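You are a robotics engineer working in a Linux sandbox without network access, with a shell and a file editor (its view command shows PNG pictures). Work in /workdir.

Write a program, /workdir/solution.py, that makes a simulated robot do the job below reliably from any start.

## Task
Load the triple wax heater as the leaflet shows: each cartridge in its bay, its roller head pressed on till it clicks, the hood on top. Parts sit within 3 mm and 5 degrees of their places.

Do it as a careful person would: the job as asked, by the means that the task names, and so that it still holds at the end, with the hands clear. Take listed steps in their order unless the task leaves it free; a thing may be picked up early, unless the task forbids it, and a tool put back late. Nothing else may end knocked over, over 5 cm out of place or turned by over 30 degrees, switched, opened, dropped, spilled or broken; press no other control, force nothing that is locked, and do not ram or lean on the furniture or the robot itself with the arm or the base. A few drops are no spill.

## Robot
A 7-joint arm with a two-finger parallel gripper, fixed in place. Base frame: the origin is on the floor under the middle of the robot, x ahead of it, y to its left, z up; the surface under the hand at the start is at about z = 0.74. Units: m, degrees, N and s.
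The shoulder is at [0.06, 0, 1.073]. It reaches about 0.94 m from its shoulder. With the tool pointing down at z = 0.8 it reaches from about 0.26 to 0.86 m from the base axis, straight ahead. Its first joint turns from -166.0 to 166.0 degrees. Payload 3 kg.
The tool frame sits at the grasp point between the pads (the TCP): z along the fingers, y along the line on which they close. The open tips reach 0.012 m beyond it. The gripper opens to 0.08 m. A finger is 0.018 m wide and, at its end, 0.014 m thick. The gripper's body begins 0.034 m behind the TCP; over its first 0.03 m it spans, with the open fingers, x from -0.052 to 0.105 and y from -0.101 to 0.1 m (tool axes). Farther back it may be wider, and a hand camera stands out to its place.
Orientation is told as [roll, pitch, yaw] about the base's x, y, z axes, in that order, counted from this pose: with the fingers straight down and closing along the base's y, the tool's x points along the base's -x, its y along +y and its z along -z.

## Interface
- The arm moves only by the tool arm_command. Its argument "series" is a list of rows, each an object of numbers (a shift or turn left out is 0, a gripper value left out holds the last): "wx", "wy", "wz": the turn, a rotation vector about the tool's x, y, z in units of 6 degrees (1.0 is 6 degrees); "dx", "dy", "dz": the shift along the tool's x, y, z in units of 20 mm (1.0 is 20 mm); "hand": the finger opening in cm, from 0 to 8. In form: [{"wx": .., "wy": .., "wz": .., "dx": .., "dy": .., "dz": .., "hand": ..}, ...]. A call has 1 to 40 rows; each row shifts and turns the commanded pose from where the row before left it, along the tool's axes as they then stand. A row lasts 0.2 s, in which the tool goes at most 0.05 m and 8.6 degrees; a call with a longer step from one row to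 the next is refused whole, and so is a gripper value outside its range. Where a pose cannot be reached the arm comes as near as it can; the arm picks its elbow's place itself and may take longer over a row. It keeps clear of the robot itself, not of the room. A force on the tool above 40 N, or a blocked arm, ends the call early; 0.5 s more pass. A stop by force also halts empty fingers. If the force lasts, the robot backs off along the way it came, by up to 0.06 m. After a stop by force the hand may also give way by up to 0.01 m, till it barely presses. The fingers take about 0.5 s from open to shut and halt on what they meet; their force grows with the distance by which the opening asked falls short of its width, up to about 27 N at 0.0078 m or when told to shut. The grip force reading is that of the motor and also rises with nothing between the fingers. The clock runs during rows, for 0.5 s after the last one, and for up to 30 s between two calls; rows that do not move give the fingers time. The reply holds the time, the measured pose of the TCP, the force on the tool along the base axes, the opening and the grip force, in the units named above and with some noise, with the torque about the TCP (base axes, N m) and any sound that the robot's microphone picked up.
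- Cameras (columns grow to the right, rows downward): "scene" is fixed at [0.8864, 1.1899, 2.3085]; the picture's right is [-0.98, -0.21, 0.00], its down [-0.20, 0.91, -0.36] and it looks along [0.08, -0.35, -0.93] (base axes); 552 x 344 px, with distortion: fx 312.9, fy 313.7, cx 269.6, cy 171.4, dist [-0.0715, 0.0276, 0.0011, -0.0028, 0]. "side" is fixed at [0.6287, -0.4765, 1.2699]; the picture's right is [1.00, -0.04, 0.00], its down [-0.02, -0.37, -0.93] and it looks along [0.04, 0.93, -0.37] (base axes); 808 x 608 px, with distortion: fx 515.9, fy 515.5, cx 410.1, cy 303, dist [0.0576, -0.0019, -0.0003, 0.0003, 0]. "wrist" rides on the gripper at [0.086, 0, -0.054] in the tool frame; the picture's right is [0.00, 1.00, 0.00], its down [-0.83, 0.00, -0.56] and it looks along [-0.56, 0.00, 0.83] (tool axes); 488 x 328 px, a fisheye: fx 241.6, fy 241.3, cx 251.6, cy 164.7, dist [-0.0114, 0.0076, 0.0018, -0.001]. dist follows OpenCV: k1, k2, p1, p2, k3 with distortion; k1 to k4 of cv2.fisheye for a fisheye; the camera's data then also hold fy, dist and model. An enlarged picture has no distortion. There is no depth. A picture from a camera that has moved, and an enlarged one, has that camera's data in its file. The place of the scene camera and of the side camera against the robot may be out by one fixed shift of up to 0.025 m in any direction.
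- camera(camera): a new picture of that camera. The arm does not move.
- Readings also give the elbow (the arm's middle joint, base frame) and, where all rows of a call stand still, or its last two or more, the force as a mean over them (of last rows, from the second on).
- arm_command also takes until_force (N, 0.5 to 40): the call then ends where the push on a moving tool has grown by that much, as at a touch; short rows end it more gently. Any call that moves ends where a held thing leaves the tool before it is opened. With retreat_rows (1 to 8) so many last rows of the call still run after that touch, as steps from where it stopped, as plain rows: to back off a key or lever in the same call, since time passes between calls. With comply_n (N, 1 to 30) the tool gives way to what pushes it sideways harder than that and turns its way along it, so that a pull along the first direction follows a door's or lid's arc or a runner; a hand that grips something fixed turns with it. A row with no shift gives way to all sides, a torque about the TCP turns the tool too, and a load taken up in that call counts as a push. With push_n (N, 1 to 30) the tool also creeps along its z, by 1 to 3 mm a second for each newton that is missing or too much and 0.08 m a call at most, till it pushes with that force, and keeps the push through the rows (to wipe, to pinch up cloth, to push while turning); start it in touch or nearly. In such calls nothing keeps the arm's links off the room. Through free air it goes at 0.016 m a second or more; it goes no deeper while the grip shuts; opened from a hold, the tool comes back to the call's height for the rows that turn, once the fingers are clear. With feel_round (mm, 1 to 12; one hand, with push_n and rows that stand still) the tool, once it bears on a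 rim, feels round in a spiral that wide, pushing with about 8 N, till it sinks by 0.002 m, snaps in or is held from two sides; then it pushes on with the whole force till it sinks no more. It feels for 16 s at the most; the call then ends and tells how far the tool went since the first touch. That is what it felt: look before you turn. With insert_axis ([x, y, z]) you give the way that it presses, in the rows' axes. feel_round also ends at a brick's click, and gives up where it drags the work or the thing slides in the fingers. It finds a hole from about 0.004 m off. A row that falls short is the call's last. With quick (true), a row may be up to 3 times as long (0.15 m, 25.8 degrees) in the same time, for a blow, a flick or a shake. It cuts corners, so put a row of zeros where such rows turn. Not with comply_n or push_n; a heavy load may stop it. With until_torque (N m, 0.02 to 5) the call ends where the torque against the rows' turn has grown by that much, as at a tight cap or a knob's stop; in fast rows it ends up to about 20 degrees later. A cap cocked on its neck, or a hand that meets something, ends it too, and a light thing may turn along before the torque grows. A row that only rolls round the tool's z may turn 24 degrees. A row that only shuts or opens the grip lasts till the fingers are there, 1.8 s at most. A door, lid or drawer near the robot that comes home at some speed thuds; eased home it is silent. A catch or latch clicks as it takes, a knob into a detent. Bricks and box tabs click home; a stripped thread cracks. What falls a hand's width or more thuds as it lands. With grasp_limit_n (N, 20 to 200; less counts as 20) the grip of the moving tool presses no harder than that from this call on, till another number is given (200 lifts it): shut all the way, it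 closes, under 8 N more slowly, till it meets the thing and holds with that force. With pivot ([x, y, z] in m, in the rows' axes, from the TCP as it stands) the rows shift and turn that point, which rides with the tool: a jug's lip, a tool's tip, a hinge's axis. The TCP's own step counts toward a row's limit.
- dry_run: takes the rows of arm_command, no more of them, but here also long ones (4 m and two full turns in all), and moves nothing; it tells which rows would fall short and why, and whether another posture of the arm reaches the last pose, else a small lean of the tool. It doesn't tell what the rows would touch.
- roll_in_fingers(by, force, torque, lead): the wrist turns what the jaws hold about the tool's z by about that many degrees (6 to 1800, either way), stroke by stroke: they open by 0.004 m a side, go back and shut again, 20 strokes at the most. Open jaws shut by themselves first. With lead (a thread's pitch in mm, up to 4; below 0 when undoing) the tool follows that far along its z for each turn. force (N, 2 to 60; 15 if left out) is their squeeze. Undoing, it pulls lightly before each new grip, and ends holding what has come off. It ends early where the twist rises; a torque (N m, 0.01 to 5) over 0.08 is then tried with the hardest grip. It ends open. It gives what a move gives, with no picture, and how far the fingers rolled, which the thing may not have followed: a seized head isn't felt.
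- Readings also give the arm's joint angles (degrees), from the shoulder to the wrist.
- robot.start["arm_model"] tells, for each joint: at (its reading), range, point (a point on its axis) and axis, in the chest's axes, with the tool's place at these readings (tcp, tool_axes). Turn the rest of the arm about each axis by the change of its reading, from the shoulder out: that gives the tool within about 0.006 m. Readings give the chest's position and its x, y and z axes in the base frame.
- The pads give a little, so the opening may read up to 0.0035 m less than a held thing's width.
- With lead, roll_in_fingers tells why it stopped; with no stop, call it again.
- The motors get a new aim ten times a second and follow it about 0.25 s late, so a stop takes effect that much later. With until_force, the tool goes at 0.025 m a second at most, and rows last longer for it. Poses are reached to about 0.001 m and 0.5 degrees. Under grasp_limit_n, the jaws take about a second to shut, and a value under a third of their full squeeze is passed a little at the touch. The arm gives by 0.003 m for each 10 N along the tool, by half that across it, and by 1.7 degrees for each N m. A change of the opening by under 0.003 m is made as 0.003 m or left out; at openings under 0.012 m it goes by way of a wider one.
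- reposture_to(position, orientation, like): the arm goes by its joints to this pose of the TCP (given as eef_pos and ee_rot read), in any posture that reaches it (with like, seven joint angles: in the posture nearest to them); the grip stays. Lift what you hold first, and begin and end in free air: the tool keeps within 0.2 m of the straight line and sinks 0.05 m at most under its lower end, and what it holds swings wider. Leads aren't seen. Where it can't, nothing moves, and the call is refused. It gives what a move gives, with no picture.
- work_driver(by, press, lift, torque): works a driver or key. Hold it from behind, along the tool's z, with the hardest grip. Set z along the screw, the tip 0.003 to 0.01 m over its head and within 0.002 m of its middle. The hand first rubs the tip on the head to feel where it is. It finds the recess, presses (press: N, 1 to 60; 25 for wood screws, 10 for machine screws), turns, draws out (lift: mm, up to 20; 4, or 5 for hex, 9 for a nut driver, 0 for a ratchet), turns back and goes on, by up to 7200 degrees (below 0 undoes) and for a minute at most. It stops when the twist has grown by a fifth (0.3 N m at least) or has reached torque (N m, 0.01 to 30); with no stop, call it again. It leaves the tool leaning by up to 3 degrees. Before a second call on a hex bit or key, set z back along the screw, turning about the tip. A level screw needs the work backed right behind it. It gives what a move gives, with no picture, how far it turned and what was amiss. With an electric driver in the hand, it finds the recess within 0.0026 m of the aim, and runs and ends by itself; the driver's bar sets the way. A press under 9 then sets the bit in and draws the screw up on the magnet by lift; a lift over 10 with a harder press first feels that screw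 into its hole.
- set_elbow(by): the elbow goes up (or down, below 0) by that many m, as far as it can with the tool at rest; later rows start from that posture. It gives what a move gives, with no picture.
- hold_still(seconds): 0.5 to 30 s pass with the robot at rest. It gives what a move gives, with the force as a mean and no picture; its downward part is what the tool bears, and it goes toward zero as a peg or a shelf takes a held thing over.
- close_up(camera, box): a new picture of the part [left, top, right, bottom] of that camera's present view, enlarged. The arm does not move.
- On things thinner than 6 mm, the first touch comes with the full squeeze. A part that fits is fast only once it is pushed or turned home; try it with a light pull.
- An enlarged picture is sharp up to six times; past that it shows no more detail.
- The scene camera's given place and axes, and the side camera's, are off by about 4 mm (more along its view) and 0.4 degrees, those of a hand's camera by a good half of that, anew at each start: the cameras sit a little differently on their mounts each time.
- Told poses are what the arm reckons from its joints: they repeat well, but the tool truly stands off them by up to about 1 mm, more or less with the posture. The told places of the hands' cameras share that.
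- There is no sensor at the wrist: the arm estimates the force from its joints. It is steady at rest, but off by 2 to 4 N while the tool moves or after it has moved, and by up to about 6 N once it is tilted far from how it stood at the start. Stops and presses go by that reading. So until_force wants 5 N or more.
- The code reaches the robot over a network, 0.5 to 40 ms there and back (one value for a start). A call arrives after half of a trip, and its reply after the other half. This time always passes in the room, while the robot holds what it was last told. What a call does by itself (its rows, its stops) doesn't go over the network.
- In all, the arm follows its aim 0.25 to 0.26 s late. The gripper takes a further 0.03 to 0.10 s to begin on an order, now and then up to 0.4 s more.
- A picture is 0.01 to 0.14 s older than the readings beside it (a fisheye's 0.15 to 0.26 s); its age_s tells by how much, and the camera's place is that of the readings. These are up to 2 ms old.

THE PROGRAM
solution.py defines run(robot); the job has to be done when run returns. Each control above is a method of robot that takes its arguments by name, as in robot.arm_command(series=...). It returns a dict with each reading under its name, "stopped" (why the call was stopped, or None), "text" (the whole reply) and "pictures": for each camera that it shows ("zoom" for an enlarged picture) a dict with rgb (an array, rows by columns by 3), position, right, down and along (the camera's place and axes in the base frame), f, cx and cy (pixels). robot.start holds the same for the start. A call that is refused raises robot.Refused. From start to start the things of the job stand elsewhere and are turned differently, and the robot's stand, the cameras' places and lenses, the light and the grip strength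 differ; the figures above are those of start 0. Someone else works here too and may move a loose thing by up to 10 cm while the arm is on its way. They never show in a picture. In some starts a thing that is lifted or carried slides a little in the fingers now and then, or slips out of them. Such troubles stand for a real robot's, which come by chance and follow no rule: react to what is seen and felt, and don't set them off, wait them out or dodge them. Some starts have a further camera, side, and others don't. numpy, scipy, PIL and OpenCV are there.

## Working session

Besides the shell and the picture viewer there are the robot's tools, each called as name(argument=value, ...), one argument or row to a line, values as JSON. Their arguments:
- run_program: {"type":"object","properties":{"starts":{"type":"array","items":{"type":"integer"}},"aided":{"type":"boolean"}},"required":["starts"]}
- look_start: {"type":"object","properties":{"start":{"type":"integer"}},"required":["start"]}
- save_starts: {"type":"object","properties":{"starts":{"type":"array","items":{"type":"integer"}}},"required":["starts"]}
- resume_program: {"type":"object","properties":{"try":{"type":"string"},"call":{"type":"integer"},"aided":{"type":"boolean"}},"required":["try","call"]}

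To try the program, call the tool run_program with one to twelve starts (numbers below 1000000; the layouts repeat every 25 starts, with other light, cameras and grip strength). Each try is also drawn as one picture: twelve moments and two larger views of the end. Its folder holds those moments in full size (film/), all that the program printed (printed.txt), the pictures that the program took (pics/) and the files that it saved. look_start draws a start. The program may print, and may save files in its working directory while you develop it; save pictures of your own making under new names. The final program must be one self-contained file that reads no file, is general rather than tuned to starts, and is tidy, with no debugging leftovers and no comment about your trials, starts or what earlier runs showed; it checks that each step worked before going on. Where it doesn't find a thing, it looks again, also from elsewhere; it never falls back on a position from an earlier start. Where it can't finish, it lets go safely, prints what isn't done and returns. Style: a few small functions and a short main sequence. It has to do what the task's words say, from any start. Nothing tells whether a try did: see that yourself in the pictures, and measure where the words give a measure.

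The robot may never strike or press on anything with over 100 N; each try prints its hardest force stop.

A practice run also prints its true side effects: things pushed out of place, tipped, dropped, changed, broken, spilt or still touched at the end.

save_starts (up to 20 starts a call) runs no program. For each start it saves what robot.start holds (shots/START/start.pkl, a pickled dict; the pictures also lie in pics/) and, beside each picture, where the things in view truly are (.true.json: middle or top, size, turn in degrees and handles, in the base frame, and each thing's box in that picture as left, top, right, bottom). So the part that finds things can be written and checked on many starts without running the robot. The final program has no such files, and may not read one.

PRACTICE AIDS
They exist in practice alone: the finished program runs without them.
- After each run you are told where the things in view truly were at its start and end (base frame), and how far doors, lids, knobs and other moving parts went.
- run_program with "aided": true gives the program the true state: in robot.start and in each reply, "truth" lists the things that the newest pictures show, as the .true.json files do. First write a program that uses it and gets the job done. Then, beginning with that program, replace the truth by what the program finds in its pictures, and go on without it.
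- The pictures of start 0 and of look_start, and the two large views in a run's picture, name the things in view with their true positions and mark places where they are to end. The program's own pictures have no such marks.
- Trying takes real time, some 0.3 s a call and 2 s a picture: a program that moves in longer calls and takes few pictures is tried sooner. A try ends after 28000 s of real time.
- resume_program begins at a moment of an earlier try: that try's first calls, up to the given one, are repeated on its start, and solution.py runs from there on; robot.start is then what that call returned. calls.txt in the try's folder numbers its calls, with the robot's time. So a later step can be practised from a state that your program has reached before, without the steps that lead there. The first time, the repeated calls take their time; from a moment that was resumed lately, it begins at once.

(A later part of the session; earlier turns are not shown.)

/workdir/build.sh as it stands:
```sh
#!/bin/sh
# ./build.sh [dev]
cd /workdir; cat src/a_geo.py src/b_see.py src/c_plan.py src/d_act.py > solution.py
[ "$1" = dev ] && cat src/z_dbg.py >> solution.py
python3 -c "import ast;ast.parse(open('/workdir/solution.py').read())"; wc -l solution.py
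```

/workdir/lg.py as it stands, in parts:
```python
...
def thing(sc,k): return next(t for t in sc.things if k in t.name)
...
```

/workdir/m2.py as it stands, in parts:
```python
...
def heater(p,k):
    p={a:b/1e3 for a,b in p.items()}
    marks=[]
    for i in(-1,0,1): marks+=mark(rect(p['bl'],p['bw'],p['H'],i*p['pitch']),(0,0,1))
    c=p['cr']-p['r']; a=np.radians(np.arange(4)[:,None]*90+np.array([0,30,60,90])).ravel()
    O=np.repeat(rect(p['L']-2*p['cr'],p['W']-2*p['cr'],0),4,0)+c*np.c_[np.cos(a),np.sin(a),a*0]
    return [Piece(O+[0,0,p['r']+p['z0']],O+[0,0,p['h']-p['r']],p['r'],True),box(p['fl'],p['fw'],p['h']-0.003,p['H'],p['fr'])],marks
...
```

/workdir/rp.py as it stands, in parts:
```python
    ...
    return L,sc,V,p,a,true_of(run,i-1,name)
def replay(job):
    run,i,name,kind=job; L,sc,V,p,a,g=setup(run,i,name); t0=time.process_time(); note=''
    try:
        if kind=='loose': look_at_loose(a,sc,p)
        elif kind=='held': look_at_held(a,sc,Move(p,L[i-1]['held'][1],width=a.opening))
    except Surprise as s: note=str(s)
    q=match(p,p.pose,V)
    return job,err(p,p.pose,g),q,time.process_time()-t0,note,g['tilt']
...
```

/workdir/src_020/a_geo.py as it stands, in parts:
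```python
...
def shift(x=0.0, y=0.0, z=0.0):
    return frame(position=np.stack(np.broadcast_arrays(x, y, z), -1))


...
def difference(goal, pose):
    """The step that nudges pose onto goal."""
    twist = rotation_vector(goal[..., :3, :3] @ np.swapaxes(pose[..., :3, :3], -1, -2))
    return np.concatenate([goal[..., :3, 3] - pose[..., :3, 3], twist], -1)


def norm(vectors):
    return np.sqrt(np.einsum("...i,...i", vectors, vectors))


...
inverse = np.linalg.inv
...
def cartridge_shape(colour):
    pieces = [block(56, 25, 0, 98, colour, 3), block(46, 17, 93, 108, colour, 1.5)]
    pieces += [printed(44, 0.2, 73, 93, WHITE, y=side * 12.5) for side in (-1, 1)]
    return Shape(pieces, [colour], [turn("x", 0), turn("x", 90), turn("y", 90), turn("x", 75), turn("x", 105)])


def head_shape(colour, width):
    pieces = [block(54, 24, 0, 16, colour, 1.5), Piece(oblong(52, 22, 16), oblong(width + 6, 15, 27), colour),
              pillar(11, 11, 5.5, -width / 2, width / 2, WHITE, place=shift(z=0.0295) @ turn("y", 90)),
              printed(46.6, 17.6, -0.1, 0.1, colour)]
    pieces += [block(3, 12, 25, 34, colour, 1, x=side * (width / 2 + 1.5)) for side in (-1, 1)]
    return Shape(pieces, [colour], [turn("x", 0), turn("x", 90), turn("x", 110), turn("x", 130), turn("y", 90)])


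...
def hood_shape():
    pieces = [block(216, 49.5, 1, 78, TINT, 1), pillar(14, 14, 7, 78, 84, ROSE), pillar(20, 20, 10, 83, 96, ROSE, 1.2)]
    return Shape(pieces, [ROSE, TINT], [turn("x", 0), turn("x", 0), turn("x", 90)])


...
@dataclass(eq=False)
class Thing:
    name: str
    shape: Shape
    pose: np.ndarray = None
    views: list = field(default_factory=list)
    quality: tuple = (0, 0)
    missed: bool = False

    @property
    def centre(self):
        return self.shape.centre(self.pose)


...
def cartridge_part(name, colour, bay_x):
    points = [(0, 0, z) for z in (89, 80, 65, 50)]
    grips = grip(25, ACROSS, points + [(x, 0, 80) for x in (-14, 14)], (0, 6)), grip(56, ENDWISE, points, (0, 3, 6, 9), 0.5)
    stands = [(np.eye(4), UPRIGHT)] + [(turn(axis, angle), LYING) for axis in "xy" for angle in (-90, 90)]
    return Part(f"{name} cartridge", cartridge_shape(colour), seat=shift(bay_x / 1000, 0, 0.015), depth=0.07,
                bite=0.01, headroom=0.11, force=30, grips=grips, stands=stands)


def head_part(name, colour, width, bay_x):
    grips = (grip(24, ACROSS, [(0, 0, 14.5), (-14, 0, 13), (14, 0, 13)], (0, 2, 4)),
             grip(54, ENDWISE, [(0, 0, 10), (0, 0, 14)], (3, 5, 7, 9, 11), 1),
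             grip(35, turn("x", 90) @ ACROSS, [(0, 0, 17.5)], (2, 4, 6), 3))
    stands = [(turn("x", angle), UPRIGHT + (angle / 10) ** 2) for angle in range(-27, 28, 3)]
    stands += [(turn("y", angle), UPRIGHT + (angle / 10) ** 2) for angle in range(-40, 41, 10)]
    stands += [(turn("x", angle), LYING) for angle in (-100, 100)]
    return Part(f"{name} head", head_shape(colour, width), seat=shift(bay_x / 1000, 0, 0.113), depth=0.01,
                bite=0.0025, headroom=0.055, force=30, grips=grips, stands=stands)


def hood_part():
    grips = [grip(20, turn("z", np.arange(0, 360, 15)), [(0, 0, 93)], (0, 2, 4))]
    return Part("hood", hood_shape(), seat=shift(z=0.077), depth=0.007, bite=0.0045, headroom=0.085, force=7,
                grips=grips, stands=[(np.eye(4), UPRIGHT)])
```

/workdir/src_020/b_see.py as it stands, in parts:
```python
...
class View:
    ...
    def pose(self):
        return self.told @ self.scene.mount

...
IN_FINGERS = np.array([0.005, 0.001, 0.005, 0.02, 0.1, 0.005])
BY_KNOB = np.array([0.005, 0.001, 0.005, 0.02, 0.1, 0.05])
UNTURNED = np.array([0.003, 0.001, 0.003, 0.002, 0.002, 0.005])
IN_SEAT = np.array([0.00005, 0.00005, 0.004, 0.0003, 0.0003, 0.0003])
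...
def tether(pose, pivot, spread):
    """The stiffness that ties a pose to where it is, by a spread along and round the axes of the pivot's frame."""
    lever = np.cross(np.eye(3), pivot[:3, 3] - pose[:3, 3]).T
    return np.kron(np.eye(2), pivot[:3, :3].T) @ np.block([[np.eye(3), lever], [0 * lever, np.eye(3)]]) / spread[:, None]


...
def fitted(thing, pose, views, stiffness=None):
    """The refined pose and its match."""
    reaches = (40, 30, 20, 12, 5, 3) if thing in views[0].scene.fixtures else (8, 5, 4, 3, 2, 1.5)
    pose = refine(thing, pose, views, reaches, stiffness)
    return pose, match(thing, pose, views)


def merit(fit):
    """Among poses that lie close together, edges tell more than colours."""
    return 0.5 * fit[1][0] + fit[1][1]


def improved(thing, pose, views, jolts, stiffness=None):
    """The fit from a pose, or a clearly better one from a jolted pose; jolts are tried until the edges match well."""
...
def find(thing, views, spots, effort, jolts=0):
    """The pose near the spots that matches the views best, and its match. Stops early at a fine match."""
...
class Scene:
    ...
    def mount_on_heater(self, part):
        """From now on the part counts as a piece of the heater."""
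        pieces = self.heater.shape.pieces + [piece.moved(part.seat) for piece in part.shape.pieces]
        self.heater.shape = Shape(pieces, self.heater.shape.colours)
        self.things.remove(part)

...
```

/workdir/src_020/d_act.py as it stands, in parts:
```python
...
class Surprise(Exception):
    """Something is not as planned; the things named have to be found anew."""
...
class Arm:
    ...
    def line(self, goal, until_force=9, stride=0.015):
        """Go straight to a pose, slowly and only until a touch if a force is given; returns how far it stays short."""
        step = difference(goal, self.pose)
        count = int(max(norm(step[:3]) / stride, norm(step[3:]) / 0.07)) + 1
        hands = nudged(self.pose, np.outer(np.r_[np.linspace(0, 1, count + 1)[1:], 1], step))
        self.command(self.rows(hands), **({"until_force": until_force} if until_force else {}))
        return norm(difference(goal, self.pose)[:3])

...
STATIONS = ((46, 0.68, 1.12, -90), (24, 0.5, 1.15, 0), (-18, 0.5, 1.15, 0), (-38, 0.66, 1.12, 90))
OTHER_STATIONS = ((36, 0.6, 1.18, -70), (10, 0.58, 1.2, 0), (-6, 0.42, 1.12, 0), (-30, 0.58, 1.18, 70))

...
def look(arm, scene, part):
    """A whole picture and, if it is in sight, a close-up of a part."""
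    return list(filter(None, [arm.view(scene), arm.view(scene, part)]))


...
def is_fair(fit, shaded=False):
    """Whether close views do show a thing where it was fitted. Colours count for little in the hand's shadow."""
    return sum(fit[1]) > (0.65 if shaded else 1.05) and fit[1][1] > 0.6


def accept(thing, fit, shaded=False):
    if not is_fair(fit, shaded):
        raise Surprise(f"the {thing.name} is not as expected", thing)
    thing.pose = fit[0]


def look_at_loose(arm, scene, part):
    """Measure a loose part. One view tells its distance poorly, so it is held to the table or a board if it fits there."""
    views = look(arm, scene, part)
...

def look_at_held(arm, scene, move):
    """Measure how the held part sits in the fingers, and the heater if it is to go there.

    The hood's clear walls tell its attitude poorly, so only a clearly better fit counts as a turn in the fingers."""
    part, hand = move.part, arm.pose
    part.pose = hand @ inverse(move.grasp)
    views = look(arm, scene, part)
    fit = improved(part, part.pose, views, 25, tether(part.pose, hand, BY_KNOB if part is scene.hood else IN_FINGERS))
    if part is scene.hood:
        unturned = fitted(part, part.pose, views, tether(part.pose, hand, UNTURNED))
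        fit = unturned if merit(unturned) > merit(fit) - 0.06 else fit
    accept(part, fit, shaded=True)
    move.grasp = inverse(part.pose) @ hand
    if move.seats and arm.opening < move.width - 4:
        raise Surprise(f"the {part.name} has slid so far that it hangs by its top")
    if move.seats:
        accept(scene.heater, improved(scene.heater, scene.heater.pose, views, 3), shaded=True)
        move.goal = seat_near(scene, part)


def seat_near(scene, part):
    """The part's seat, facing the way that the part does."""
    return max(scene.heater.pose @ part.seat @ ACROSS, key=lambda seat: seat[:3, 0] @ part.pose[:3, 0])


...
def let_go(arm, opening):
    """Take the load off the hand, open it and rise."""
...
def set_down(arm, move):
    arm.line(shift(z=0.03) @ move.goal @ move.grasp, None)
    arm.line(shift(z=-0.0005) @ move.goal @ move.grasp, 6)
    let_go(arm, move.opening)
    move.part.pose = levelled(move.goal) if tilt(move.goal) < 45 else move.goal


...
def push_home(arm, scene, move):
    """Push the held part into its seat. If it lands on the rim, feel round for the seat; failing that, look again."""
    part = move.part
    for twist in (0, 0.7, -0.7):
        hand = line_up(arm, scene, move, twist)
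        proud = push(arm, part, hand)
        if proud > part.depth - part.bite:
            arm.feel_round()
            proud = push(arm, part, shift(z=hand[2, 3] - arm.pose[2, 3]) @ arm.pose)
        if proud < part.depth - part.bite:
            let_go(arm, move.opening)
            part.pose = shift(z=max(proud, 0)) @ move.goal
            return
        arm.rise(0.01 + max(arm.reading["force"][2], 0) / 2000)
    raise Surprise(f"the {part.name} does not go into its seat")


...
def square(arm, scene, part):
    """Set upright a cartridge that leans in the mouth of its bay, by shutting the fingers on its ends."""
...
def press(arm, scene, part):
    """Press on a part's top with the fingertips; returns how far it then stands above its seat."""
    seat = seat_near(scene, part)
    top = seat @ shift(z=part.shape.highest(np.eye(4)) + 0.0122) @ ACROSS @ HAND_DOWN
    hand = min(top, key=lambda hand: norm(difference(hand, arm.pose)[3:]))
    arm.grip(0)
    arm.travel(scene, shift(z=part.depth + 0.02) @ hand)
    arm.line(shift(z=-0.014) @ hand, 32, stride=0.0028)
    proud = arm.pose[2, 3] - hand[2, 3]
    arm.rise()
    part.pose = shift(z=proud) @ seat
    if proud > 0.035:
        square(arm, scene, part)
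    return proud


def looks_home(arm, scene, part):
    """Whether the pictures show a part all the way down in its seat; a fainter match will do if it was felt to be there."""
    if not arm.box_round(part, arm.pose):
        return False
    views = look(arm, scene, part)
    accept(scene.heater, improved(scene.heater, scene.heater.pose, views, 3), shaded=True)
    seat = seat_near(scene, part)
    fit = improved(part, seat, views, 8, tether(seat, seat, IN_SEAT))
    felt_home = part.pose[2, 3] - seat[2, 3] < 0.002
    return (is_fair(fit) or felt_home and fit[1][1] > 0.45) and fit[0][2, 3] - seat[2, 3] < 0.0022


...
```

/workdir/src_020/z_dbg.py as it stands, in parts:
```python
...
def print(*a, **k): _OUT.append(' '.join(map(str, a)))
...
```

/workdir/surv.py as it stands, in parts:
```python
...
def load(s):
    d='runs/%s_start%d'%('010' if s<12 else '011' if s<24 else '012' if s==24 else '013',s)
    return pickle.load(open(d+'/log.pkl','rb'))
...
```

View /workdir/v/a.png

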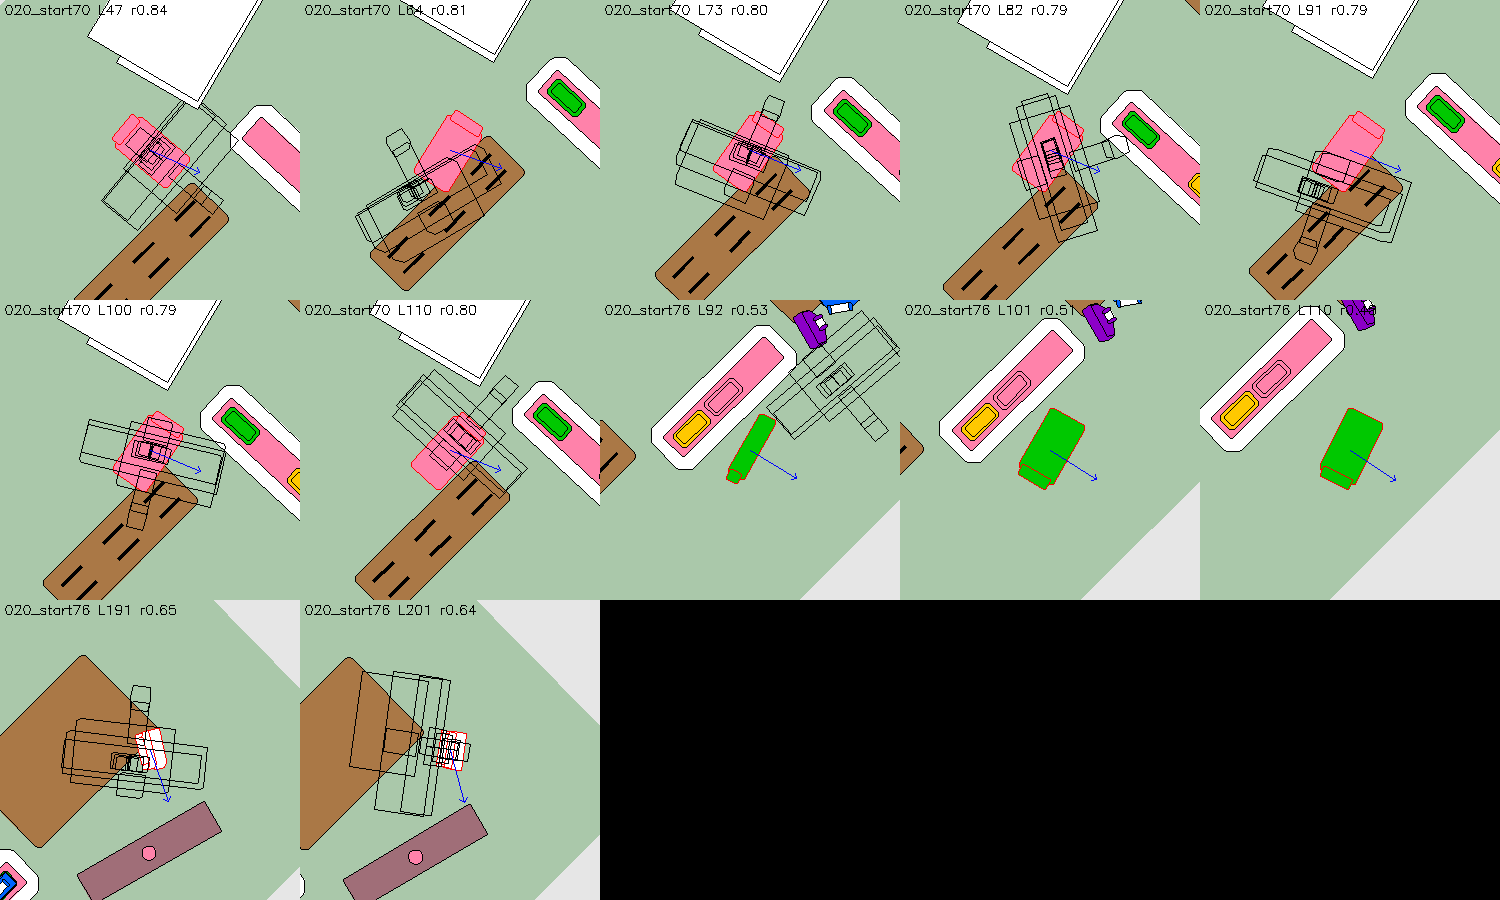

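```bash
cd /workdir && cat > ed.py <<'E'
g,b,p,d,z='src/a_geo.py','src/b_see.py','src/c_plan.py','src/d_act.py','src/z_dbg.py'
def sub(f,a,b,n=1):
    s=open(f).read(); assert s.count(a)>=1,(f,a); open(f,'w').write(s.replace(a,b) if n==0 else s.replace(a,b,n))
def fun(f,name,new):
    s=open(f).read(); i=s.index('def %s('%name); j=s.find('\n\n\n',i); j=len(s)-1 if j<0 else j
    open(f,'w').write(s[:i]+new.strip('\n')+s[j:])
E
python3 - <<'E'
from ed import *
sub(g,'''class Thing:
    name: str''','''class Thing:
    """quality: how well it matched whole pictures. standard: how well its edges have to match in close views."""
    name: str''')
sub(g,"    missed: bool = False\n","    standard: float = 0.6\n    missed: bool = False\n")
sub(g,'''cartridge_shape(colour), seat=shift(bay_x / 1000, 0, 0.015), depth=0.07,
                bite=0.01, headroom''','''cartridge_shape(colour), standard=0.8, seat=shift(bay_x / 1000, 0, 0.015),
                depth=0.07, bite=0.022, headroom''')
sub(g,'''head_shape(colour, width), seat=shift(bay_x / 1000, 0, 0.113), depth=0.01,
                bite=''','''head_shape(colour, width), standard=0.69, seat=shift(bay_x / 1000, 0, 0.113),
                depth=0.01, bite=''')
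sub(g,'''hood_shape(), seat=shift(z=0.077), depth=0.007, bite=0.0045, headroom=0.085, force=7,
                grips=''','''hood_shape(), standard=0.68, seat=shift(z=0.077), depth=0.007, bite=0.0045,
                headroom=0.085, force=7, grips=''')
sub(b,"UNTURNED = np.array([0.003, 0.001, 0.003, 0.002, 0.002, 0.005])","UNTURNED = np.array([0.008, 0.001, 0.008, 0.004, 0.004, 0.005])")
fun(d,'accept','''
def accept(thing, fit, shaded=False):
    """Take over a fit that is up to the thing's standard. Each refusal eases that, as the picture may just be poor."""
    if not is_fair(fit, shaded) or fit[1][1] < thing.standard:
        thing.standard -= 0.04
        raise Surprise(f"the {thing.name} is not as expected", thing)
    thing.pose = fit[0]
''')
fun(d,'look_at_held','''
def look_at_held(arm, scene, move):
    """Measure how the held part sits in the fingers, and the heater if it is to go there.

    The camera tells a turn in the fingers poorly, so only a clearly better fit counts as one."""
    part, hand = move.part, arm.pose
    part.pose = hand @ inverse(move.grasp)
    views = look(arm, scene, part)
    unturned, turned = (improved(part, part.pose, views, 20, tether(part.pose, hand, spread))
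                        for spread in (UNTURNED, BY_KNOB if part is scene.hood else IN_FINGERS))
    accept(part, turned if merit(turned) > merit(unturned) + (0.03 if part in scene.heads else 0.08) else unturned, shaded=True)
    move.grasp = inverse(part.pose) @ hand
    if move.seats and arm.opening < move.width - 4:
        raise Surprise(f"the {part.name} has slid so far that it hangs by its top")
    if move.seats:
        accept(scene.heater, improved(scene.heater, scene.heater.pose, views, 3), shaded=True)
        move.goal = seat_near(scene, part)
''')
sub(d,'''    arm.line(shift(z=-0.0005) @ move.goal @ move.grasp, 6)
''','''    if arm.line(shift(z=-0.0005) @ move.goal @ move.grasp, 6) > 0.005:
        arm.line(move.goal @ move.grasp)
''')
sub(d,'''        if proud < part.depth - part.bite:
            let_go(arm, move.opening)
            part.pose = shift(z=max(proud, 0)) @ move.goal
''','''        if proud < part.depth - part.bite and norm(difference(arm.pose, hand)[:2]) < 0.008:
            let_go(arm, move.opening)
            part.pose = shift(z=proud) @ move.goal
''')
sub(d,'''    part.pose = shift(z=proud) @ seat
    if proud > 0.035:
        square(arm, scene, part)
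    return proud
''','''    part.pose = shift(z=proud) @ seat
    return proud
''')
sub(d,'''    felt_home = part.pose[2, 3] - seat[2, 3] < 0.002
    return (is_fair(fit) or felt_home and fit[1][1] > 0.45) and fit[0][2, 3] - seat[2, 3] < 0.0022
''','''    felt_home = abs(part.pose[2, 3] - seat[2, 3]) < 0.002
    return (is_fair(fit) or felt_home and fit[1][1] > 0.45) and abs(fit[0][2, 3] - seat[2, 3]) < 0.0022
''')
fun(d,'settle','''
def press_home(arm, scene, part):
    """Press a started part down; false if it sticks. If it gives way but does not end at its seat, it is not what it seemed."""
    height = part.pose[2, 3]
    for _ in range(2):
        proud = press(arm, scene, part)
        if abs(proud) < 0.0025:
            return True
        if proud > 0.035:
            square(arm, scene, part)
    if proud < 0 or abs(height - part.pose[2, 3]) > 0.004:
        raise Surprise(f"the {part.name} does not press home", part)
    return False


def settle(arm, scene, part):
    """Make sure that a part which has gone into its seat is home, a head with its click, by pressing it if need be."""
    home = looks_home(arm, scene, part) and (arm.heard_click or part not in scene.heads)
    home = home or part is not scene.hood and press_home(arm, scene, part)
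    if home:
        scene.mount_on_heater(part)
        arm.heard_click = False
    return home
''')
E
./build.sh dev; grep -h ' seat L' runs/01[89]*/full.txt runs/020*/full.txt | awk '{for(i=1;i<=NF;i++) if($i=="dz") print $(i-4), $(i-3), $(i-2), $(i-1), $(i+1)}' | awk '$5<-1.5||$5>1.6||$2=="False"'
```

```text
1735 solution.py
hood True q0.46 0.77 1.8
hood False q0.54 0.59 -0.5
head True q0.78 0.85 1.7
cartridge False q0.53 0.48 25.1
hood True q0.60 0.76 -1.6
cartridge False q0.78 0.44 -7.7
head False q0.73 0.72 13.8
head True q0.77 0.76 -1.6
cartridge False q0.80 0.60 40.5
cartridge False q0.80 0.69 38.7
cartridge False q0.17 0.56 -13.5
cartridge False q0.16 0.38 -2.1
cartridge True q0.12 0.61 -17.1
head True q0.25 0.55 -21.3
```

```bash
cd /workdir && python3 - <<'E'
import pickle,numpy as np
R=pickle.load(open('fits/held.pkl','rb')); R=[r for r in R if r[0][0]!='019_start69']
mer=lambda v:0.5*v[1][0]+v[1][1]
for r in R:
    F=r[1]
    if max(np.linalg.norm(F[k][0][:3]) for k in ('turned','unt','prior'))>4: print(r[0][:3],'t',r[2],*['%s %s m%.2f e%.2f r%.1f;'%(k,F[k][0],mer(F[k]),F[k][1][1],F[k][2]) for k in ('prior','turned','unt')])
E
```

```text
('018_start55', 128, 'rose cartridge') t 1 prior [ 7.4  1.  22.3  0.5 -0.8] m0.50 e0.25 r0.0; turned [ 1.5  1.  21.4  1.1 11.8] m0.87 e0.59 r12.6; unt [ 1.   1.3 32.   0.7 -0.5] m0.83 e0.62 r0.6;
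('018_start62', 81, 'rose cartridge') t 90 prior [ -0.3   0.1   0.9 -75.2  -0. ] m0.98 e0.65 r0.0; turned [-0.5 -0.1 -1.2 66.9  0. ] m1.28 e0.90 r0.1; unt [ -9.2  -3.3  -1.3 -78.    0. ] m1.29 e0.91 r0.0;
('018_start62', 101, 'wide head') t 3 prior [ 7.7 -4.7  0.8 -0.4 -2.9] m0.81 e0.59 r0.0; turned [ 0.7 -0.6 -0.7 -0.4  0.2] m1.11 e0.79 r3.1; unt [ 0.8 -0.6  0.4 -0.4 -2.6] m1.08 e0.78 r0.3;
('018_start62', 109, 'narrow head') t 110 prior [ -0.4  -2.5   6.9  -0.2 -10. ] m0.83 e0.52 r0.0; turned [ 0.9  1.   1.4 -0.7 -7.1] m1.36 e0.92 r3.0; unt [ -0.6  -7.    4.1  -0.2 -10. ] m1.20 e0.84 r0.0;
('018_start62', 139, 'medium head') t 1 prior [ 0.9  0.2  4.7 -0.4 -0.9] m0.79 e0.55 r0.0; turned [ 1.   0.2 -0.7 -0.4  0.3] m1.26 e0.91 r1.2; unt [ 1.   0.2 -0.7 -0.4 -0.9] m1.25 e0.90 r0.1;
('018_start62', 147, 'hood') t 1 prior [ 0.5  0.1 -1.8  0.2 -0.8] m1.05 e0.75 r0.0; turned [ 3.7 -1.5  0.1  0.3 -0.4] m1.11 e0.82 r0.5; unt [ 4.  -1.4  0.3  0.2 -0.7] m1.12 e0.83 r0.1;
('018_start62', 149, 'hood') t 0 prior [ 4.2 -0.9 -0.1 -0.3  0.3] m1.04 e0.79 r0.0; turned [ 2.6 -0.6 -0.6 -0.5  0.4] m1.08 e0.84 r0.4; unt [ 2.6 -0.5 -0.5 -0.4  0.3] m1.09 e0.84 r0.1;
('019_start70', 48, 'rose cartridge') t 1 prior [-0.  -0.3 22.6  0.2 -0.7] m0.70 e0.44 r0.0; turned [-3.5 -3.   1.4 -0.3 13.5] m1.16 e0.78 r14.4; unt [-0.4 -0.3 -0.7 -0.4 -0.7] m1.29 e0.89 r0.9;
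('019_start70', 50, 'rose cartridge') t 19 prior [ -4.3  -3.4   1.   -0.  -18.7] m1.08 e0.69 r0.0; turned [-1.1  0.8 -0.1  0.9 -0.5] m1.31 e0.90 r18.4; unt [ -1.6   0.1   0.6  -0.1 -18.6] m1.11 e0.71 r0.1;
('019_start72', 96, 'wide head') t 160 prior [  12.6   -8.7    5.3    2.6 -154. ] m0.53 e0.55 r0.0; turned [   2.8   -2.6    2.8    2.1 -149. ] m0.71 e0.70 r5.6; unt [   1.7   -3.7    3.5    2.7 -154.6] m0.60 e0.60 r0.6;
('019_start72', 127, 'medium head') t 1 prior [ 0.9  0.5  7.5  0.2 -0.7] m0.73 e0.52 r0.0; turned [ 0.8  0.2  0.9 -0.1  0.3] m1.26 e0.90 r1.1; unt [ 0.7  0.2  1.   0.1 -0.9] m1.24 e0.89 r0.2;
('020_start74', 43, 'rose cartridge') t 0 prior [-0.2  0.4 19.8 -0.1  0.2] m0.89 e0.62 r0.0; turned [-1.3  0.4 -1.1 -0.4  0.9] m1.28 e0.87 r0.8; unt [-1.8  0.3  1.  -0.3  0.9] m1.21 e0.81 r0.7;
('020_start74', 71, 'wide head') t 2 prior [-0.2  0.5  8.  -0.2 -1.7] m0.62 e0.50 r0.0; turned [ 5.5  0.7  6.9 -0.5 11.8] m0.93 e0.71 r14.0; unt [-0.8  0.3 -0.  -0.4 -1.7] m1.00 e0.78 r0.5;
('020_start76', 122, 'aloe cartridge') t 0 prior [ 0.5 -0.4 18.2 -0.1  0.4] m0.68 e0.48 r0.0; turned [ 0.9  0.1 -0.5 -0.6  2.5] m1.28 e0.89 r2.2; unt [ 0.9  0.3 -0.5 -0.7  0.3] m1.24 e0.84 r0.9;
('020_start76', 124, 'aloe cartridge') t 7 prior [ 4.8 -2.2  0.9 -0.1 -6.6] m1.06 e0.69 r0.0; turned [ 0.5  0.7 -0.8 -0.5 -2.2] m1.31 e0.91 r4.6; unt [-1.   2.4 -0.8 -0.6 -6.3] m1.22 e0.81 r0.8;
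('020_start76', 141, 'narrow head') t 27 prior [13.6 -1.9 -0.4  0.4 -9.2] m0.96 e0.62 r0.0; turned [ 1.3  0.2 -1.   0.1 -1.6] m1.35 e0.91 r7.6; unt [ 4.4 -0.4 -0.9  0.5 -9.1] m1.15 e0.72 r0.2;
('020_start81', 82, 'rose cartridge') t 11 prior [ 5.2 -3.8 -0.9  0.3 -9.5] m0.98 e0.58 r0.0; turned [ 1.9 -1.1  0.9  0.6 -4.3] m1.25 e0.85 r8.2; unt [ 1.2 -0.3  2.1  0.4 -9.6] m1.09 e0.71 r0.2;
('020_start81', 96, 'rose cartridge') t 93 prior [  5.1  -8.3   0.   69.1 -92.7] m0.75 e0.46 r0.0; turned [ 12.4 -11.2  -5.9  69.4 -86.7] m1.09 e0.74 r6.5; unt [  7.  -10.1  -7.8  69.  -92.3] m1.01 e0.65 r0.7;
('020_start81', 98, 'rose cartridge') t 98 prior [ 13.5 -13.   -6.9  36.7 -98. ] m0.99 e0.64 r0.0; turned [ 10.8 -10.2  -8.5  36.2 -88.2] m1.10 e0.72 r9.8; unt [  4.5  -5.4 -10.4  36.7 -97.2] m1.08 e0.69 r0.8;
('020_start81', 100, 'rose cartridge') t 89 prior [ 11.4 -11.3  -6.1 -79.3 -88.8] m1.11 e0.73 r0.0; turned [ 12.8 -11.6  -5.  -79.4 -87.1] m1.11 e0.74 r1.8; unt [ 11.3 -11.1  -5.8 -79.3 -88.8] m1.12 e0.75 r0.1;
('020_start81', 102, 'rose cartridge') t 90 prior [ 14.1 -11.3  -4.6 -86.4 -89.9] m1.04 e0.67 r0.0; turned [ 13.6 -11.3  -3.5 -86.5 -89.1] m1.11 e0.75 r0.9; unt [ 13.2 -10.7  -3.8 -86.5 -89.9] m1.13 e0.76 r0.2;
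```

```bash
cd /workdir && python3 - <<'E'
from ed import *
sub(b,"UNTURNED = np.array([0.008, 0.001, 0.008, 0.004, 0.004, 0.005])","UNTURNED = np.array([0.003, 0.001, 0.003, 0.002, 0.004, 0.005])")
sub(d,'''    unturned, turned = (improved(part, part.pose, views, 20, tether(part.pose, hand, spread))
                        for spread in (UNTURNED, BY_KNOB if part is scene.hood else IN_FINGERS))
    accept(part, turned if merit(turned) > merit(unturned) + (0.03 if part in scene.heads else 0.08) else unturned, shaded=True)
''','''    fits = [fitted(part, pose, views, tether(pose, hand, UNTURNED)) for pose in shift(z=-SLIDES) @ part.pose]
    fits.append(improved(part, part.pose, views, 25, tether(part.pose, hand, BY_KNOB if part is scene.hood else IN_FINGERS)))
    doubts = np.r_[0.03 * (SLIDES > 0), 0.03 if part in scene.heads else 0.08]
    accept(part, fits[np.argmax(list(map(merit, fits)) - doubts)], shaded=True)
''')
sub(d,"    The camera tells a turn in the fingers poorly, so only a clearly better fit counts as one.","    The part may have slid down, or turned. The camera tells a turn poorly, so that has to fit clearly better.")
sub(d,"OTHER_STATIONS = (","SLIDES = np.arange(0, 0.03, 0.007)\nOTHER_STATIONS = (")
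s=open(d).read(); a="SLIDES = np.arange(0, 0.03, 0.007)\n"; s=s.replace(a,''); i=s.index('\n',s.index('OTHER_STATIONS = ('))+1; open(d,'w').write(s[:i]+a+s[i:])
E
./build.sh dev; sed -i 's/def replay(job):/def replay(job):\n    import lg\n    if job[0] not in lg._C: lg._C.clear()/' rp.py; time THR=3 python3 rp.py 018,019_start6[578],019_start7,020 held
```

```text
1737 solution.py
018_start55 L128 rose cartridge t1 [ 7.4  1.  22.3  0.5 -0.8] q0.51 0.25 1.7s the rose cartridge is not as expected
018_start62 L109 narrow head t110 [ 0.9  1.   1.4 -0.7 -7.1] q0.89 0.92 0.7s 
018_start62 L147 hood t1 [ 3.5 -1.2 -0.   0.2 -0.8] q0.58 0.82 4.1s 
019_start70 L58 rose cartridge t5 [ 1.2  1.8 -1.1  1.2 -4.7] q0.82 0.88 1.2s 
019_start72 L96 wide head t160 [   2.8   -2.6    2.8    2.1 -149. ] q0.03 0.70 2.0s 
019_start73 L180 hood t1 [-0.3  0.2 -3.2 -0.6 -0.8] q0.65 0.80 4.5s 
019_start74 L91 narrow head t7 [-0.8  0.2  1.  -0.1 -4. ] q0.84 0.82 2.2s 
020_start81 L48 rose cartridge t4 [ 2.2 -2.2 -0.2  0.1 -3.7] q0.81 0.85 1.6s 
020_start81 L80 rose cartridge t4 [ 1.6 -2.1 -1.   0.4 -3.9] q0.79 0.85 1.9s the rose cartridge is not as expected
020_start81 L82 rose cartridge t11 [ 1.9 -1.1  0.9  0.6 -4.3] q0.80 0.85 1.5s 
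020_start81 L84 rose cartridge t4 [ 2.2 -1.9 -1.8  0.3 -3.8] q0.82 0.86 1.6s 
020_start81 L96 rose cartridge t93 [  5.1  -8.3   0.   69.1 -92.7] q0.57 0.46 1.7s the rose cartridge is not as expected
020_start81 L98 rose cartridge t98 [ 13.5 -13.   -6.9  36.7 -98. ] q0.71 0.64 1.9s the rose cartridge is not as expected
020_start81 L100 rose cartridge t89 [ 11.4 -11.3  -6.1 -79.3 -88.8] q0.75 0.73 1.7s the rose cartridge is not as expected
020_start81 L102 rose cartridge t90 [ 14.1 -11.3  -4.6 -86.4 -89.9] q0.74 0.67 1.7s the rose cartridge is not as expected
452 median |d| 1.08 90% 1.92 max 23.52 tilt90 1.0 max 149.0 cpu 1.2
real	6m6.401s
user	10m43.136s
sys	0m55.879s
```

```bash
cd /workdir && ./build.sh dev && cp -r src src_021
```

```text
1737 solution.py
```

run_program(
  starts=[81,80,82,83,84,85,86,87],
  aided=true,
)

```text
start 81: the program ran to its end; ended at 881 s after 497 calls; force stops 1, the hardest at 40 N; side effects: none; picture: runs/021_start81/film.png
truly, at the start (base frame, m): triple wax heater middle [0.573, -0.024, 0.782], turned -38.0 degrees; honey wax cartridge middle [0.61, 0.275, 0.803], turned -90.0 degrees; rose wax cartridge middle [0.637, 0.157, 0.803], turned -146.0 degrees; aloe wax cartridge middle [0.527, 0.393, 0.794], turned -4.0 degrees; clear hood middle [0.66, -0.275, 0.797], turned -90.0 degrees; wide roller head middle [0.548, -0.386, 0.76], turned -163.0 degrees; narrow roller head middle [0.572, -0.189, 0.766], turned -90.0 degrees; medium roller head middle [0.589, -0.251, 0.76], turned -114.0 degrees; roller head board middle [0.62, -0.275, 0.744], turned -90.0 degrees
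truly, at the end (base frame, m): triple wax heater middle [0.573, -0.024, 0.782], turned -39.0 degrees; honey wax cartridge middle [0.522, 0.017, 0.809], turned 141.0 degrees; rose wax cartridge middle [0.574, -0.024, 0.809], turned 141.0 degrees; aloe wax cartridge middle [0.625, -0.065, 0.809], turned -39.0 degrees; clear hood middle [0.572, -0.024, 0.866], turned -39.0 degrees; wide roller head middle [0.523, 0.017, 0.871], turned -38.0 degrees; narrow roller head middle [0.574, -0.024, 0.871], turned 141.0 degrees; medium roller head middle [0.625, -0.065, 0.87], turned 141.0 degrees; roller head board middle [0.62, -0.275, 0.744], turned -90.0 degrees; wax heater leaflet middle [0.891, -0.082, 0.873], turned -82.0 degrees; cartridge board middle [0.61, 0.275, 0.752], turned -90.0 degrees
Looking again: the medium head slipped out of the fingers.
Looking again: the medium head slipped out of the fingers.
Looking again: the medium head slipped out of the fingers.
The heater is loaded. real 1902 cpu 201 rss 472

start 80: the program ran to its end; ended at 602 s after 325 calls; force stops 0; side effects: none; picture: runs/021_start80/film.png
truly, at the start (base frame, m): triple wax heater middle [0.556, 0.169, 0.782], turned 174.0 degrees; honey wax cartridge middle [0.527, 0.381, 0.794], turned 25.0 degrees; rose wax cartridge middle [0.645, 0.39, 0.803], turned 1.0 degrees; aloe wax cartridge middle [0.525, 0.547, 0.794], turned -157.0 degrees; clear hood middle [0.66, -0.125, 0.797], turned -90.0 degrees; wide roller head middle [0.522, -0.215, 0.753], turned -90.0 degrees; narrow roller head middle [0.578, 0.027, 0.752], turned -155.0 degrees; medium roller head middle [0.55, -0.104, 0.76], turned 104.0 degrees; cartridge board middle [0.61, 0.425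, 0.752], turned -90.0 degrees
truly, at the end (base frame, m): triple wax heater middle [0.556, 0.169, 0.782], turned 174.0 degrees; honey wax cartridge middle [0.623, 0.162, 0.809], turned -6.0 degrees; rose wax cartridge middle [0.556, 0.169, 0.809], turned 174.0 degrees; aloe wax cartridge middle [0.491, 0.177, 0.809], turned 174.0 degrees; clear hood middle [0.557, 0.169, 0.866], turned -6.0 degrees; wide roller head middle [0.623, 0.162, 0.871], turned 174.0 degrees; narrow roller head middle [0.556, 0.169, 0.871], turned 174.0 degrees; medium roller head middle [0.491, 0.177, 0.87], turned 173.0 degrees; wax heater leaflet middle [0.839, 0.191, 0.873], turned -94.0 degrees; cartridge board middle [0.61, 0.425, 0.752], turned -90.0 degrees; roller head board middle [0.62, -0.125, 0.744], turned -90.0 degrees
The heater is loaded. real 1363 cpu 148 rss 479

start 82: the program ran to its end; ended at 635 s after 362 calls; force stops 0; side effects: none; picture: runs/021_start82/film.png
truly, at the start (base frame, m): triple wax heater middle [0.448, 0.448, 0.782], turned -40.0 degrees; honey wax cartridge middle [0.299, 0.596, 0.794], turned -41.0 degrees; rose wax cartridge middle [0.368, 0.636, 0.803], turned -45.0 degrees; aloe wax cartridge middle [0.141, 0.631, 0.794], turned 20.0 degrees; clear hood middle [0.785, 0.291, 0.797], turned -30.0 degrees; wide roller head middle [0.712, 0.179, 0.757], turned -35.0 degrees; narrow roller head middle [0.588, 0.286, 0.751], turned 118.0 degrees; medium roller head middle [0.67, 0.281, 0.766], turned -45.0 degrees; roller head board middle [0.704, 0.315, 0.744], turned -45.0 degrees
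truly, at the end (base frame, m): triple wax heater middle [0.448, 0.448, 0.782], turned -40.0 degrees; honey wax cartridge middle [0.398, 0.491, 0.809], turned -40.0 degrees; rose wax cartridge middle [0.448, 0.449, 0.809], turned -40.0 degrees; aloe wax cartridge middle [0.498, 0.406, 0.809], turned -40.0 degrees; clear hood middle [0.449, 0.449, 0.866], turned -40.0 degrees; wide roller head middle [0.398, 0.492, 0.871], turned 140.0 degrees; narrow roller head middle [0.448, 0.449, 0.871], turned -40.0 degrees; medium roller head middle [0.498, 0.406, 0.871], turned 140.0 degrees; cartridge board middle [0.308, 0.696, 0.752], turned -45.0 degrees; roller head board middle [0.704, 0.315, 0.744], turned -45.0 degrees; wax heater leaflet middle [0.741, 0.656, 0.873], turned -52.0 degrees
Looking again: the medium head slipped out of the fingers.
The heater is loaded. real 1431 cpu 159 rss 458

start 83: the program ran to its end; ended at 1107 s after 785 calls; force stops 1, the hardest at 40 N; side effects: none; picture: runs/021_start83/film.png
truly, at the start (base frame, m): triple wax heater middle [0.285, 0.566, 0.782], turned -86.0 degrees; honey wax cartridge middle [0.152, 0.671, 0.794], turned 79.0 degrees; rose wax cartridge middle [0.192, 0.742, 0.803], turned -45.0 degrees; aloe wax cartridge middle [0.07, 0.717, 0.752], turned -176.0 degrees; clear hood middle [0.628, 0.375, 0.797], turned -44.0 degrees; wide roller head middle [0.578, 0.328, 0.76], turned -150.0 degrees; narrow roller head middle [0.439, 0.427, 0.761], turned -152.0 degrees; medium roller head middle [0.472, 0.378, 0.76], turned -123.0 degrees; roller head board middle [0.527, 0.421, 0.744], turned -45.0 degrees
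truly, at the end (base frame, m): triple wax heater middle [0.285, 0.566, 0.782], turned -86.0 degrees; honey wax cartridge middle [0.281, 0.633, 0.809], turned 94.0 degrees; rose wax cartridge middle [0.285, 0.567, 0.809], turned -86.0 degrees; aloe wax cartridge middle [0.29, 0.501, 0.809], turned -86.0 degrees; clear hood middle [0.628, 0.375, 0.797], turned -44.0 degrees; wide roller head middle [0.578, 0.328, 0.76], turned -150.0 degrees; narrow roller head middle [0.399, 0.579, 0.757], turned -80.0 degrees; medium roller head middle [0.472, 0.378, 0.76], turned -123.0 degrees; wax heater leaflet middle [0.54, 0.753, 0.873], turned -44.0 degrees; roller head board middle [0.527, 0.421, 0.744], turned -45.0 degrees; cartridge board middle [0.131, 0.803, 0.752], turned -45.0 degrees; valve board middle [0.543, 0.288, 0.531], turned -45.0 degrees; red valve middle [0.509, 0.255, 0.547], turned 135.0 degrees
Looking again: the aloe cartridge is not as expected.
Looking again: the aloe cartridge slipped out of the fingers.
Looking again: the aloe cartridge slipped out of the fingers.
Looking again: the aloe cartridge slipped out of the fingers.
Looking again: the aloe cartridge slipped out of the fingers.
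Not installed: hood, medium head, narrow head, wide head. real 2291 cpu 251 rss 462

start 84: the program ran to its end; ended at 778 s after 449 calls; force stops 0; side effects: none; picture: runs/021_start84/film.png
truly, at the start (base frame, m): triple wax heater middle [0.372, 0.453, 0.782], turned -51.0 degrees; honey wax cartridge middle [0.237, 0.697, 0.803], turned -45.0 degrees; rose wax cartridge middle [0.296, 0.589, 0.803], turned 39.0 degrees; aloe wax cartridge middle [0.128, 0.693, 0.794], turned -70.0 degrees; clear hood middle [0.769, 0.314, 0.792], turned -54.0 degrees; wide roller head middle [0.645, 0.175, 0.757], turned -7.0 degrees; narrow roller head middle [0.569, 0.34, 0.761], turned -73.0 degrees; medium roller head middle [0.548, 0.244, 0.753], turned -8.0 degrees
truly, at the end (base frame, m): triple wax heater middle [0.372, 0.453, 0.782], turned -51.0 degrees; honey wax cartridge middle [0.331, 0.504, 0.809], turned -51.0 degrees; rose wax cartridge middle [0.372, 0.453, 0.809], turned 129.0 degrees; aloe wax cartridge middle [0.414, 0.402, 0.809], turned -51.0 degrees; clear hood middle [0.372, 0.452, 0.866], turned 129.0 degrees; wide roller head middle [0.331, 0.505, 0.871], turned -51.0 degrees; narrow roller head middle [0.372, 0.453, 0.871], turned -51.0 degrees; medium roller head middle [0.414, 0.402, 0.871], turned 129.0 degrees; wax heater leaflet middle [0.591, 0.678, 0.873], turned -37.0 degrees; cartridge board middle [0.237, 0.697, 0.752], turned -45.0 degrees; roller head board middle [0.633, 0.315, 0.744], turned -45.0 degrees
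Looking again: the honey cartridge slipped out of the fingers.
Looking again: the honey cartridge slipped out of the fingers.
Looking again: the honey cartridge slipped out of the fingers.
The heater is loaded. real 1660 cpu 172 rss 510

start 85: the program ran to its end; ended at 1004 s after 678 calls; force stops 2, the hardest at 40 N; side effects: none; picture: runs/021_start85/film.png
truly, at the start (base frame, m): triple wax heater middle [0.414, 0.589, 0.782], turned 32.0 degrees; honey wax cartridge middle [0.272, 0.803, 0.803], turned -45.0 degrees; rose wax cartridge middle [0.194, 0.741, 0.752], turned -94.0 degrees; aloe wax cartridge middle [0.142, 0.83, 0.794], turned -164.0 degrees; clear hood middle [0.772, 0.365, 0.797], turned 126.0 degrees; wide roller head middle [0.667, 0.282, 0.753], turned 119.0 degrees; narrow roller head middle [0.594, 0.464, 0.761], turned -65.0 degrees; medium roller head middle [0.574, 0.375, 0.751], turned 134.0 degrees
truly, at the end (base frame, m): triple wax heater middle [0.414, 0.589, 0.782], turned 32.0 degrees; honey wax cartridge middle [0.358, 0.555, 0.809], turned 32.0 degrees; rose wax cartridge middle [0.415, 0.589, 0.81], turned 32.0 degrees; aloe wax cartridge middle [0.471, 0.624, 0.809], turned -149.0 degrees; clear hood middle [0.772, 0.365, 0.797], turned 126.0 degrees; wide roller head middle [0.358, 0.555, 0.87], turned -148.0 degrees; narrow roller head middle [0.439, 0.46, 0.757], turned -120.0 degrees; medium roller head middle [0.574, 0.375, 0.751], turned 134.0 degrees; roller head board middle [0.668, 0.421, 0.744], turned -45.0 degrees; wax heater leaflet middle [0.635, 0.801, 0.873], turned -42.0 degrees; cartridge board middle [0.272, 0.803, 0.752], turned -45.0 degrees
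Looking again: the rose cartridge is not as expected.
Not installed: hood, medium head, narrow head. real 2146 cpu 241 rss 467

start 86: the program ran to its end; ended at 598 s after 337 calls; force stops 1, the hardest at 40 N; side effects: none; picture: runs/021_start86/film.png
truly, at the start (base frame, m): triple wax heater middle [0.466, 0.541, 0.782], turned 180.0 degrees; honey wax cartridge middle [0.308, 0.767, 0.803], turned -45.0 degrees; rose wax cartridge middle [0.387, 0.684, 0.803], turned -50.0 degrees; aloe wax cartridge middle [0.233, 0.75, 0.794], turned 115.0 degrees; clear hood middle [0.832, 0.356, 0.796], turned 149.0 degrees; wide roller head middle [0.726, 0.33, 0.76], turned 110.0 degrees; narrow roller head middle [0.546, 0.401, 0.753], turned -66.0 degrees; medium roller head middle [0.627, 0.332, 0.757], turned -168.0 degrees
truly, at the end (base frame, m): triple wax heater middle [0.466, 0.541, 0.782], turned 180.0 degrees; honey wax cartridge middle [0.532, 0.541, 0.809], turned 0.0 degrees; rose wax cartridge middle [0.467, 0.541, 0.809], turned -1.0 degrees; aloe wax cartridge middle [0.401, 0.542, 0.809], turned 0.0 degrees; clear hood middle [0.466, 0.541, 0.866], turned -1.0 degrees; wide roller head middle [0.532, 0.541, 0.871], turned 180.0 degrees; narrow roller head middle [0.467, 0.541, 0.87], turned 0.0 degrees; medium roller head middle [0.401, 0.542, 0.87], turned 0.0 degrees; wax heater leaflet middle [0.569, 0.767, 0.873], turned -47.0 degrees; cartridge board middle [0.307, 0.767, 0.752], turned -45.0 degrees; roller head board middle [0.704, 0.385, 0.744], turned -45.0 degrees
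The heater is loaded. real 1400 cpu 137 rss 454

start 87: the program ran to its end; ended at 522 s after 294 calls; force stops 0; side effects: none; picture: runs/021_start87/film.png
truly, at the start (base frame, m): triple wax heater middle [0.34, 0.557, 0.782], turned -31.0 degrees; honey wax cartridge middle [0.169, 0.733, 0.794], turned 170.0 degrees; rose wax cartridge middle [0.262, 0.742, 0.803], turned -45.0 degrees; aloe wax cartridge middle [0.095, 0.784, 0.794], turned -138.0 degrees; clear hood middle [0.624, 0.453, 0.797], turned -44.0 degrees; wide roller head middle [0.649, 0.322, 0.76], turned -24.0 degrees; narrow roller head middle [0.449, 0.416, 0.754], turned -110.0 degrees; medium roller head middle [0.563, 0.39, 0.766], turned -44.0 degrees; roller head board middle [0.596, 0.424, 0.744], turned -44.0 degrees
truly, at the end (base frame, m): triple wax heater middle [0.34, 0.557, 0.782], turned -31.0 degrees; honey wax cartridge middle [0.283, 0.591, 0.809], turned 149.0 degrees; rose wax cartridge middle [0.34, 0.557, 0.809], turned -32.0 degrees; aloe wax cartridge middle [0.396, 0.522, 0.809], turned -31.0 degrees; clear hood middle [0.339, 0.557, 0.866], turned -32.0 degrees; wide roller head middle [0.283, 0.591, 0.871], turned -31.0 degrees; narrow roller head middle [0.34, 0.557, 0.87], turned -31.0 degrees; medium roller head middle [0.396, 0.522, 0.871], turned 149.0 degrees; cartridge board middle [0.202, 0.803, 0.752], turned -45.0 degrees; roller head board middle [0.596, 0.424, 0.744], turned -44.0 degrees; wax heater leaflet middle [0.643, 0.762, 0.873], turned -39.0 degrees
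The heater is loaded. real 1226 cpu 147 rss 459
```

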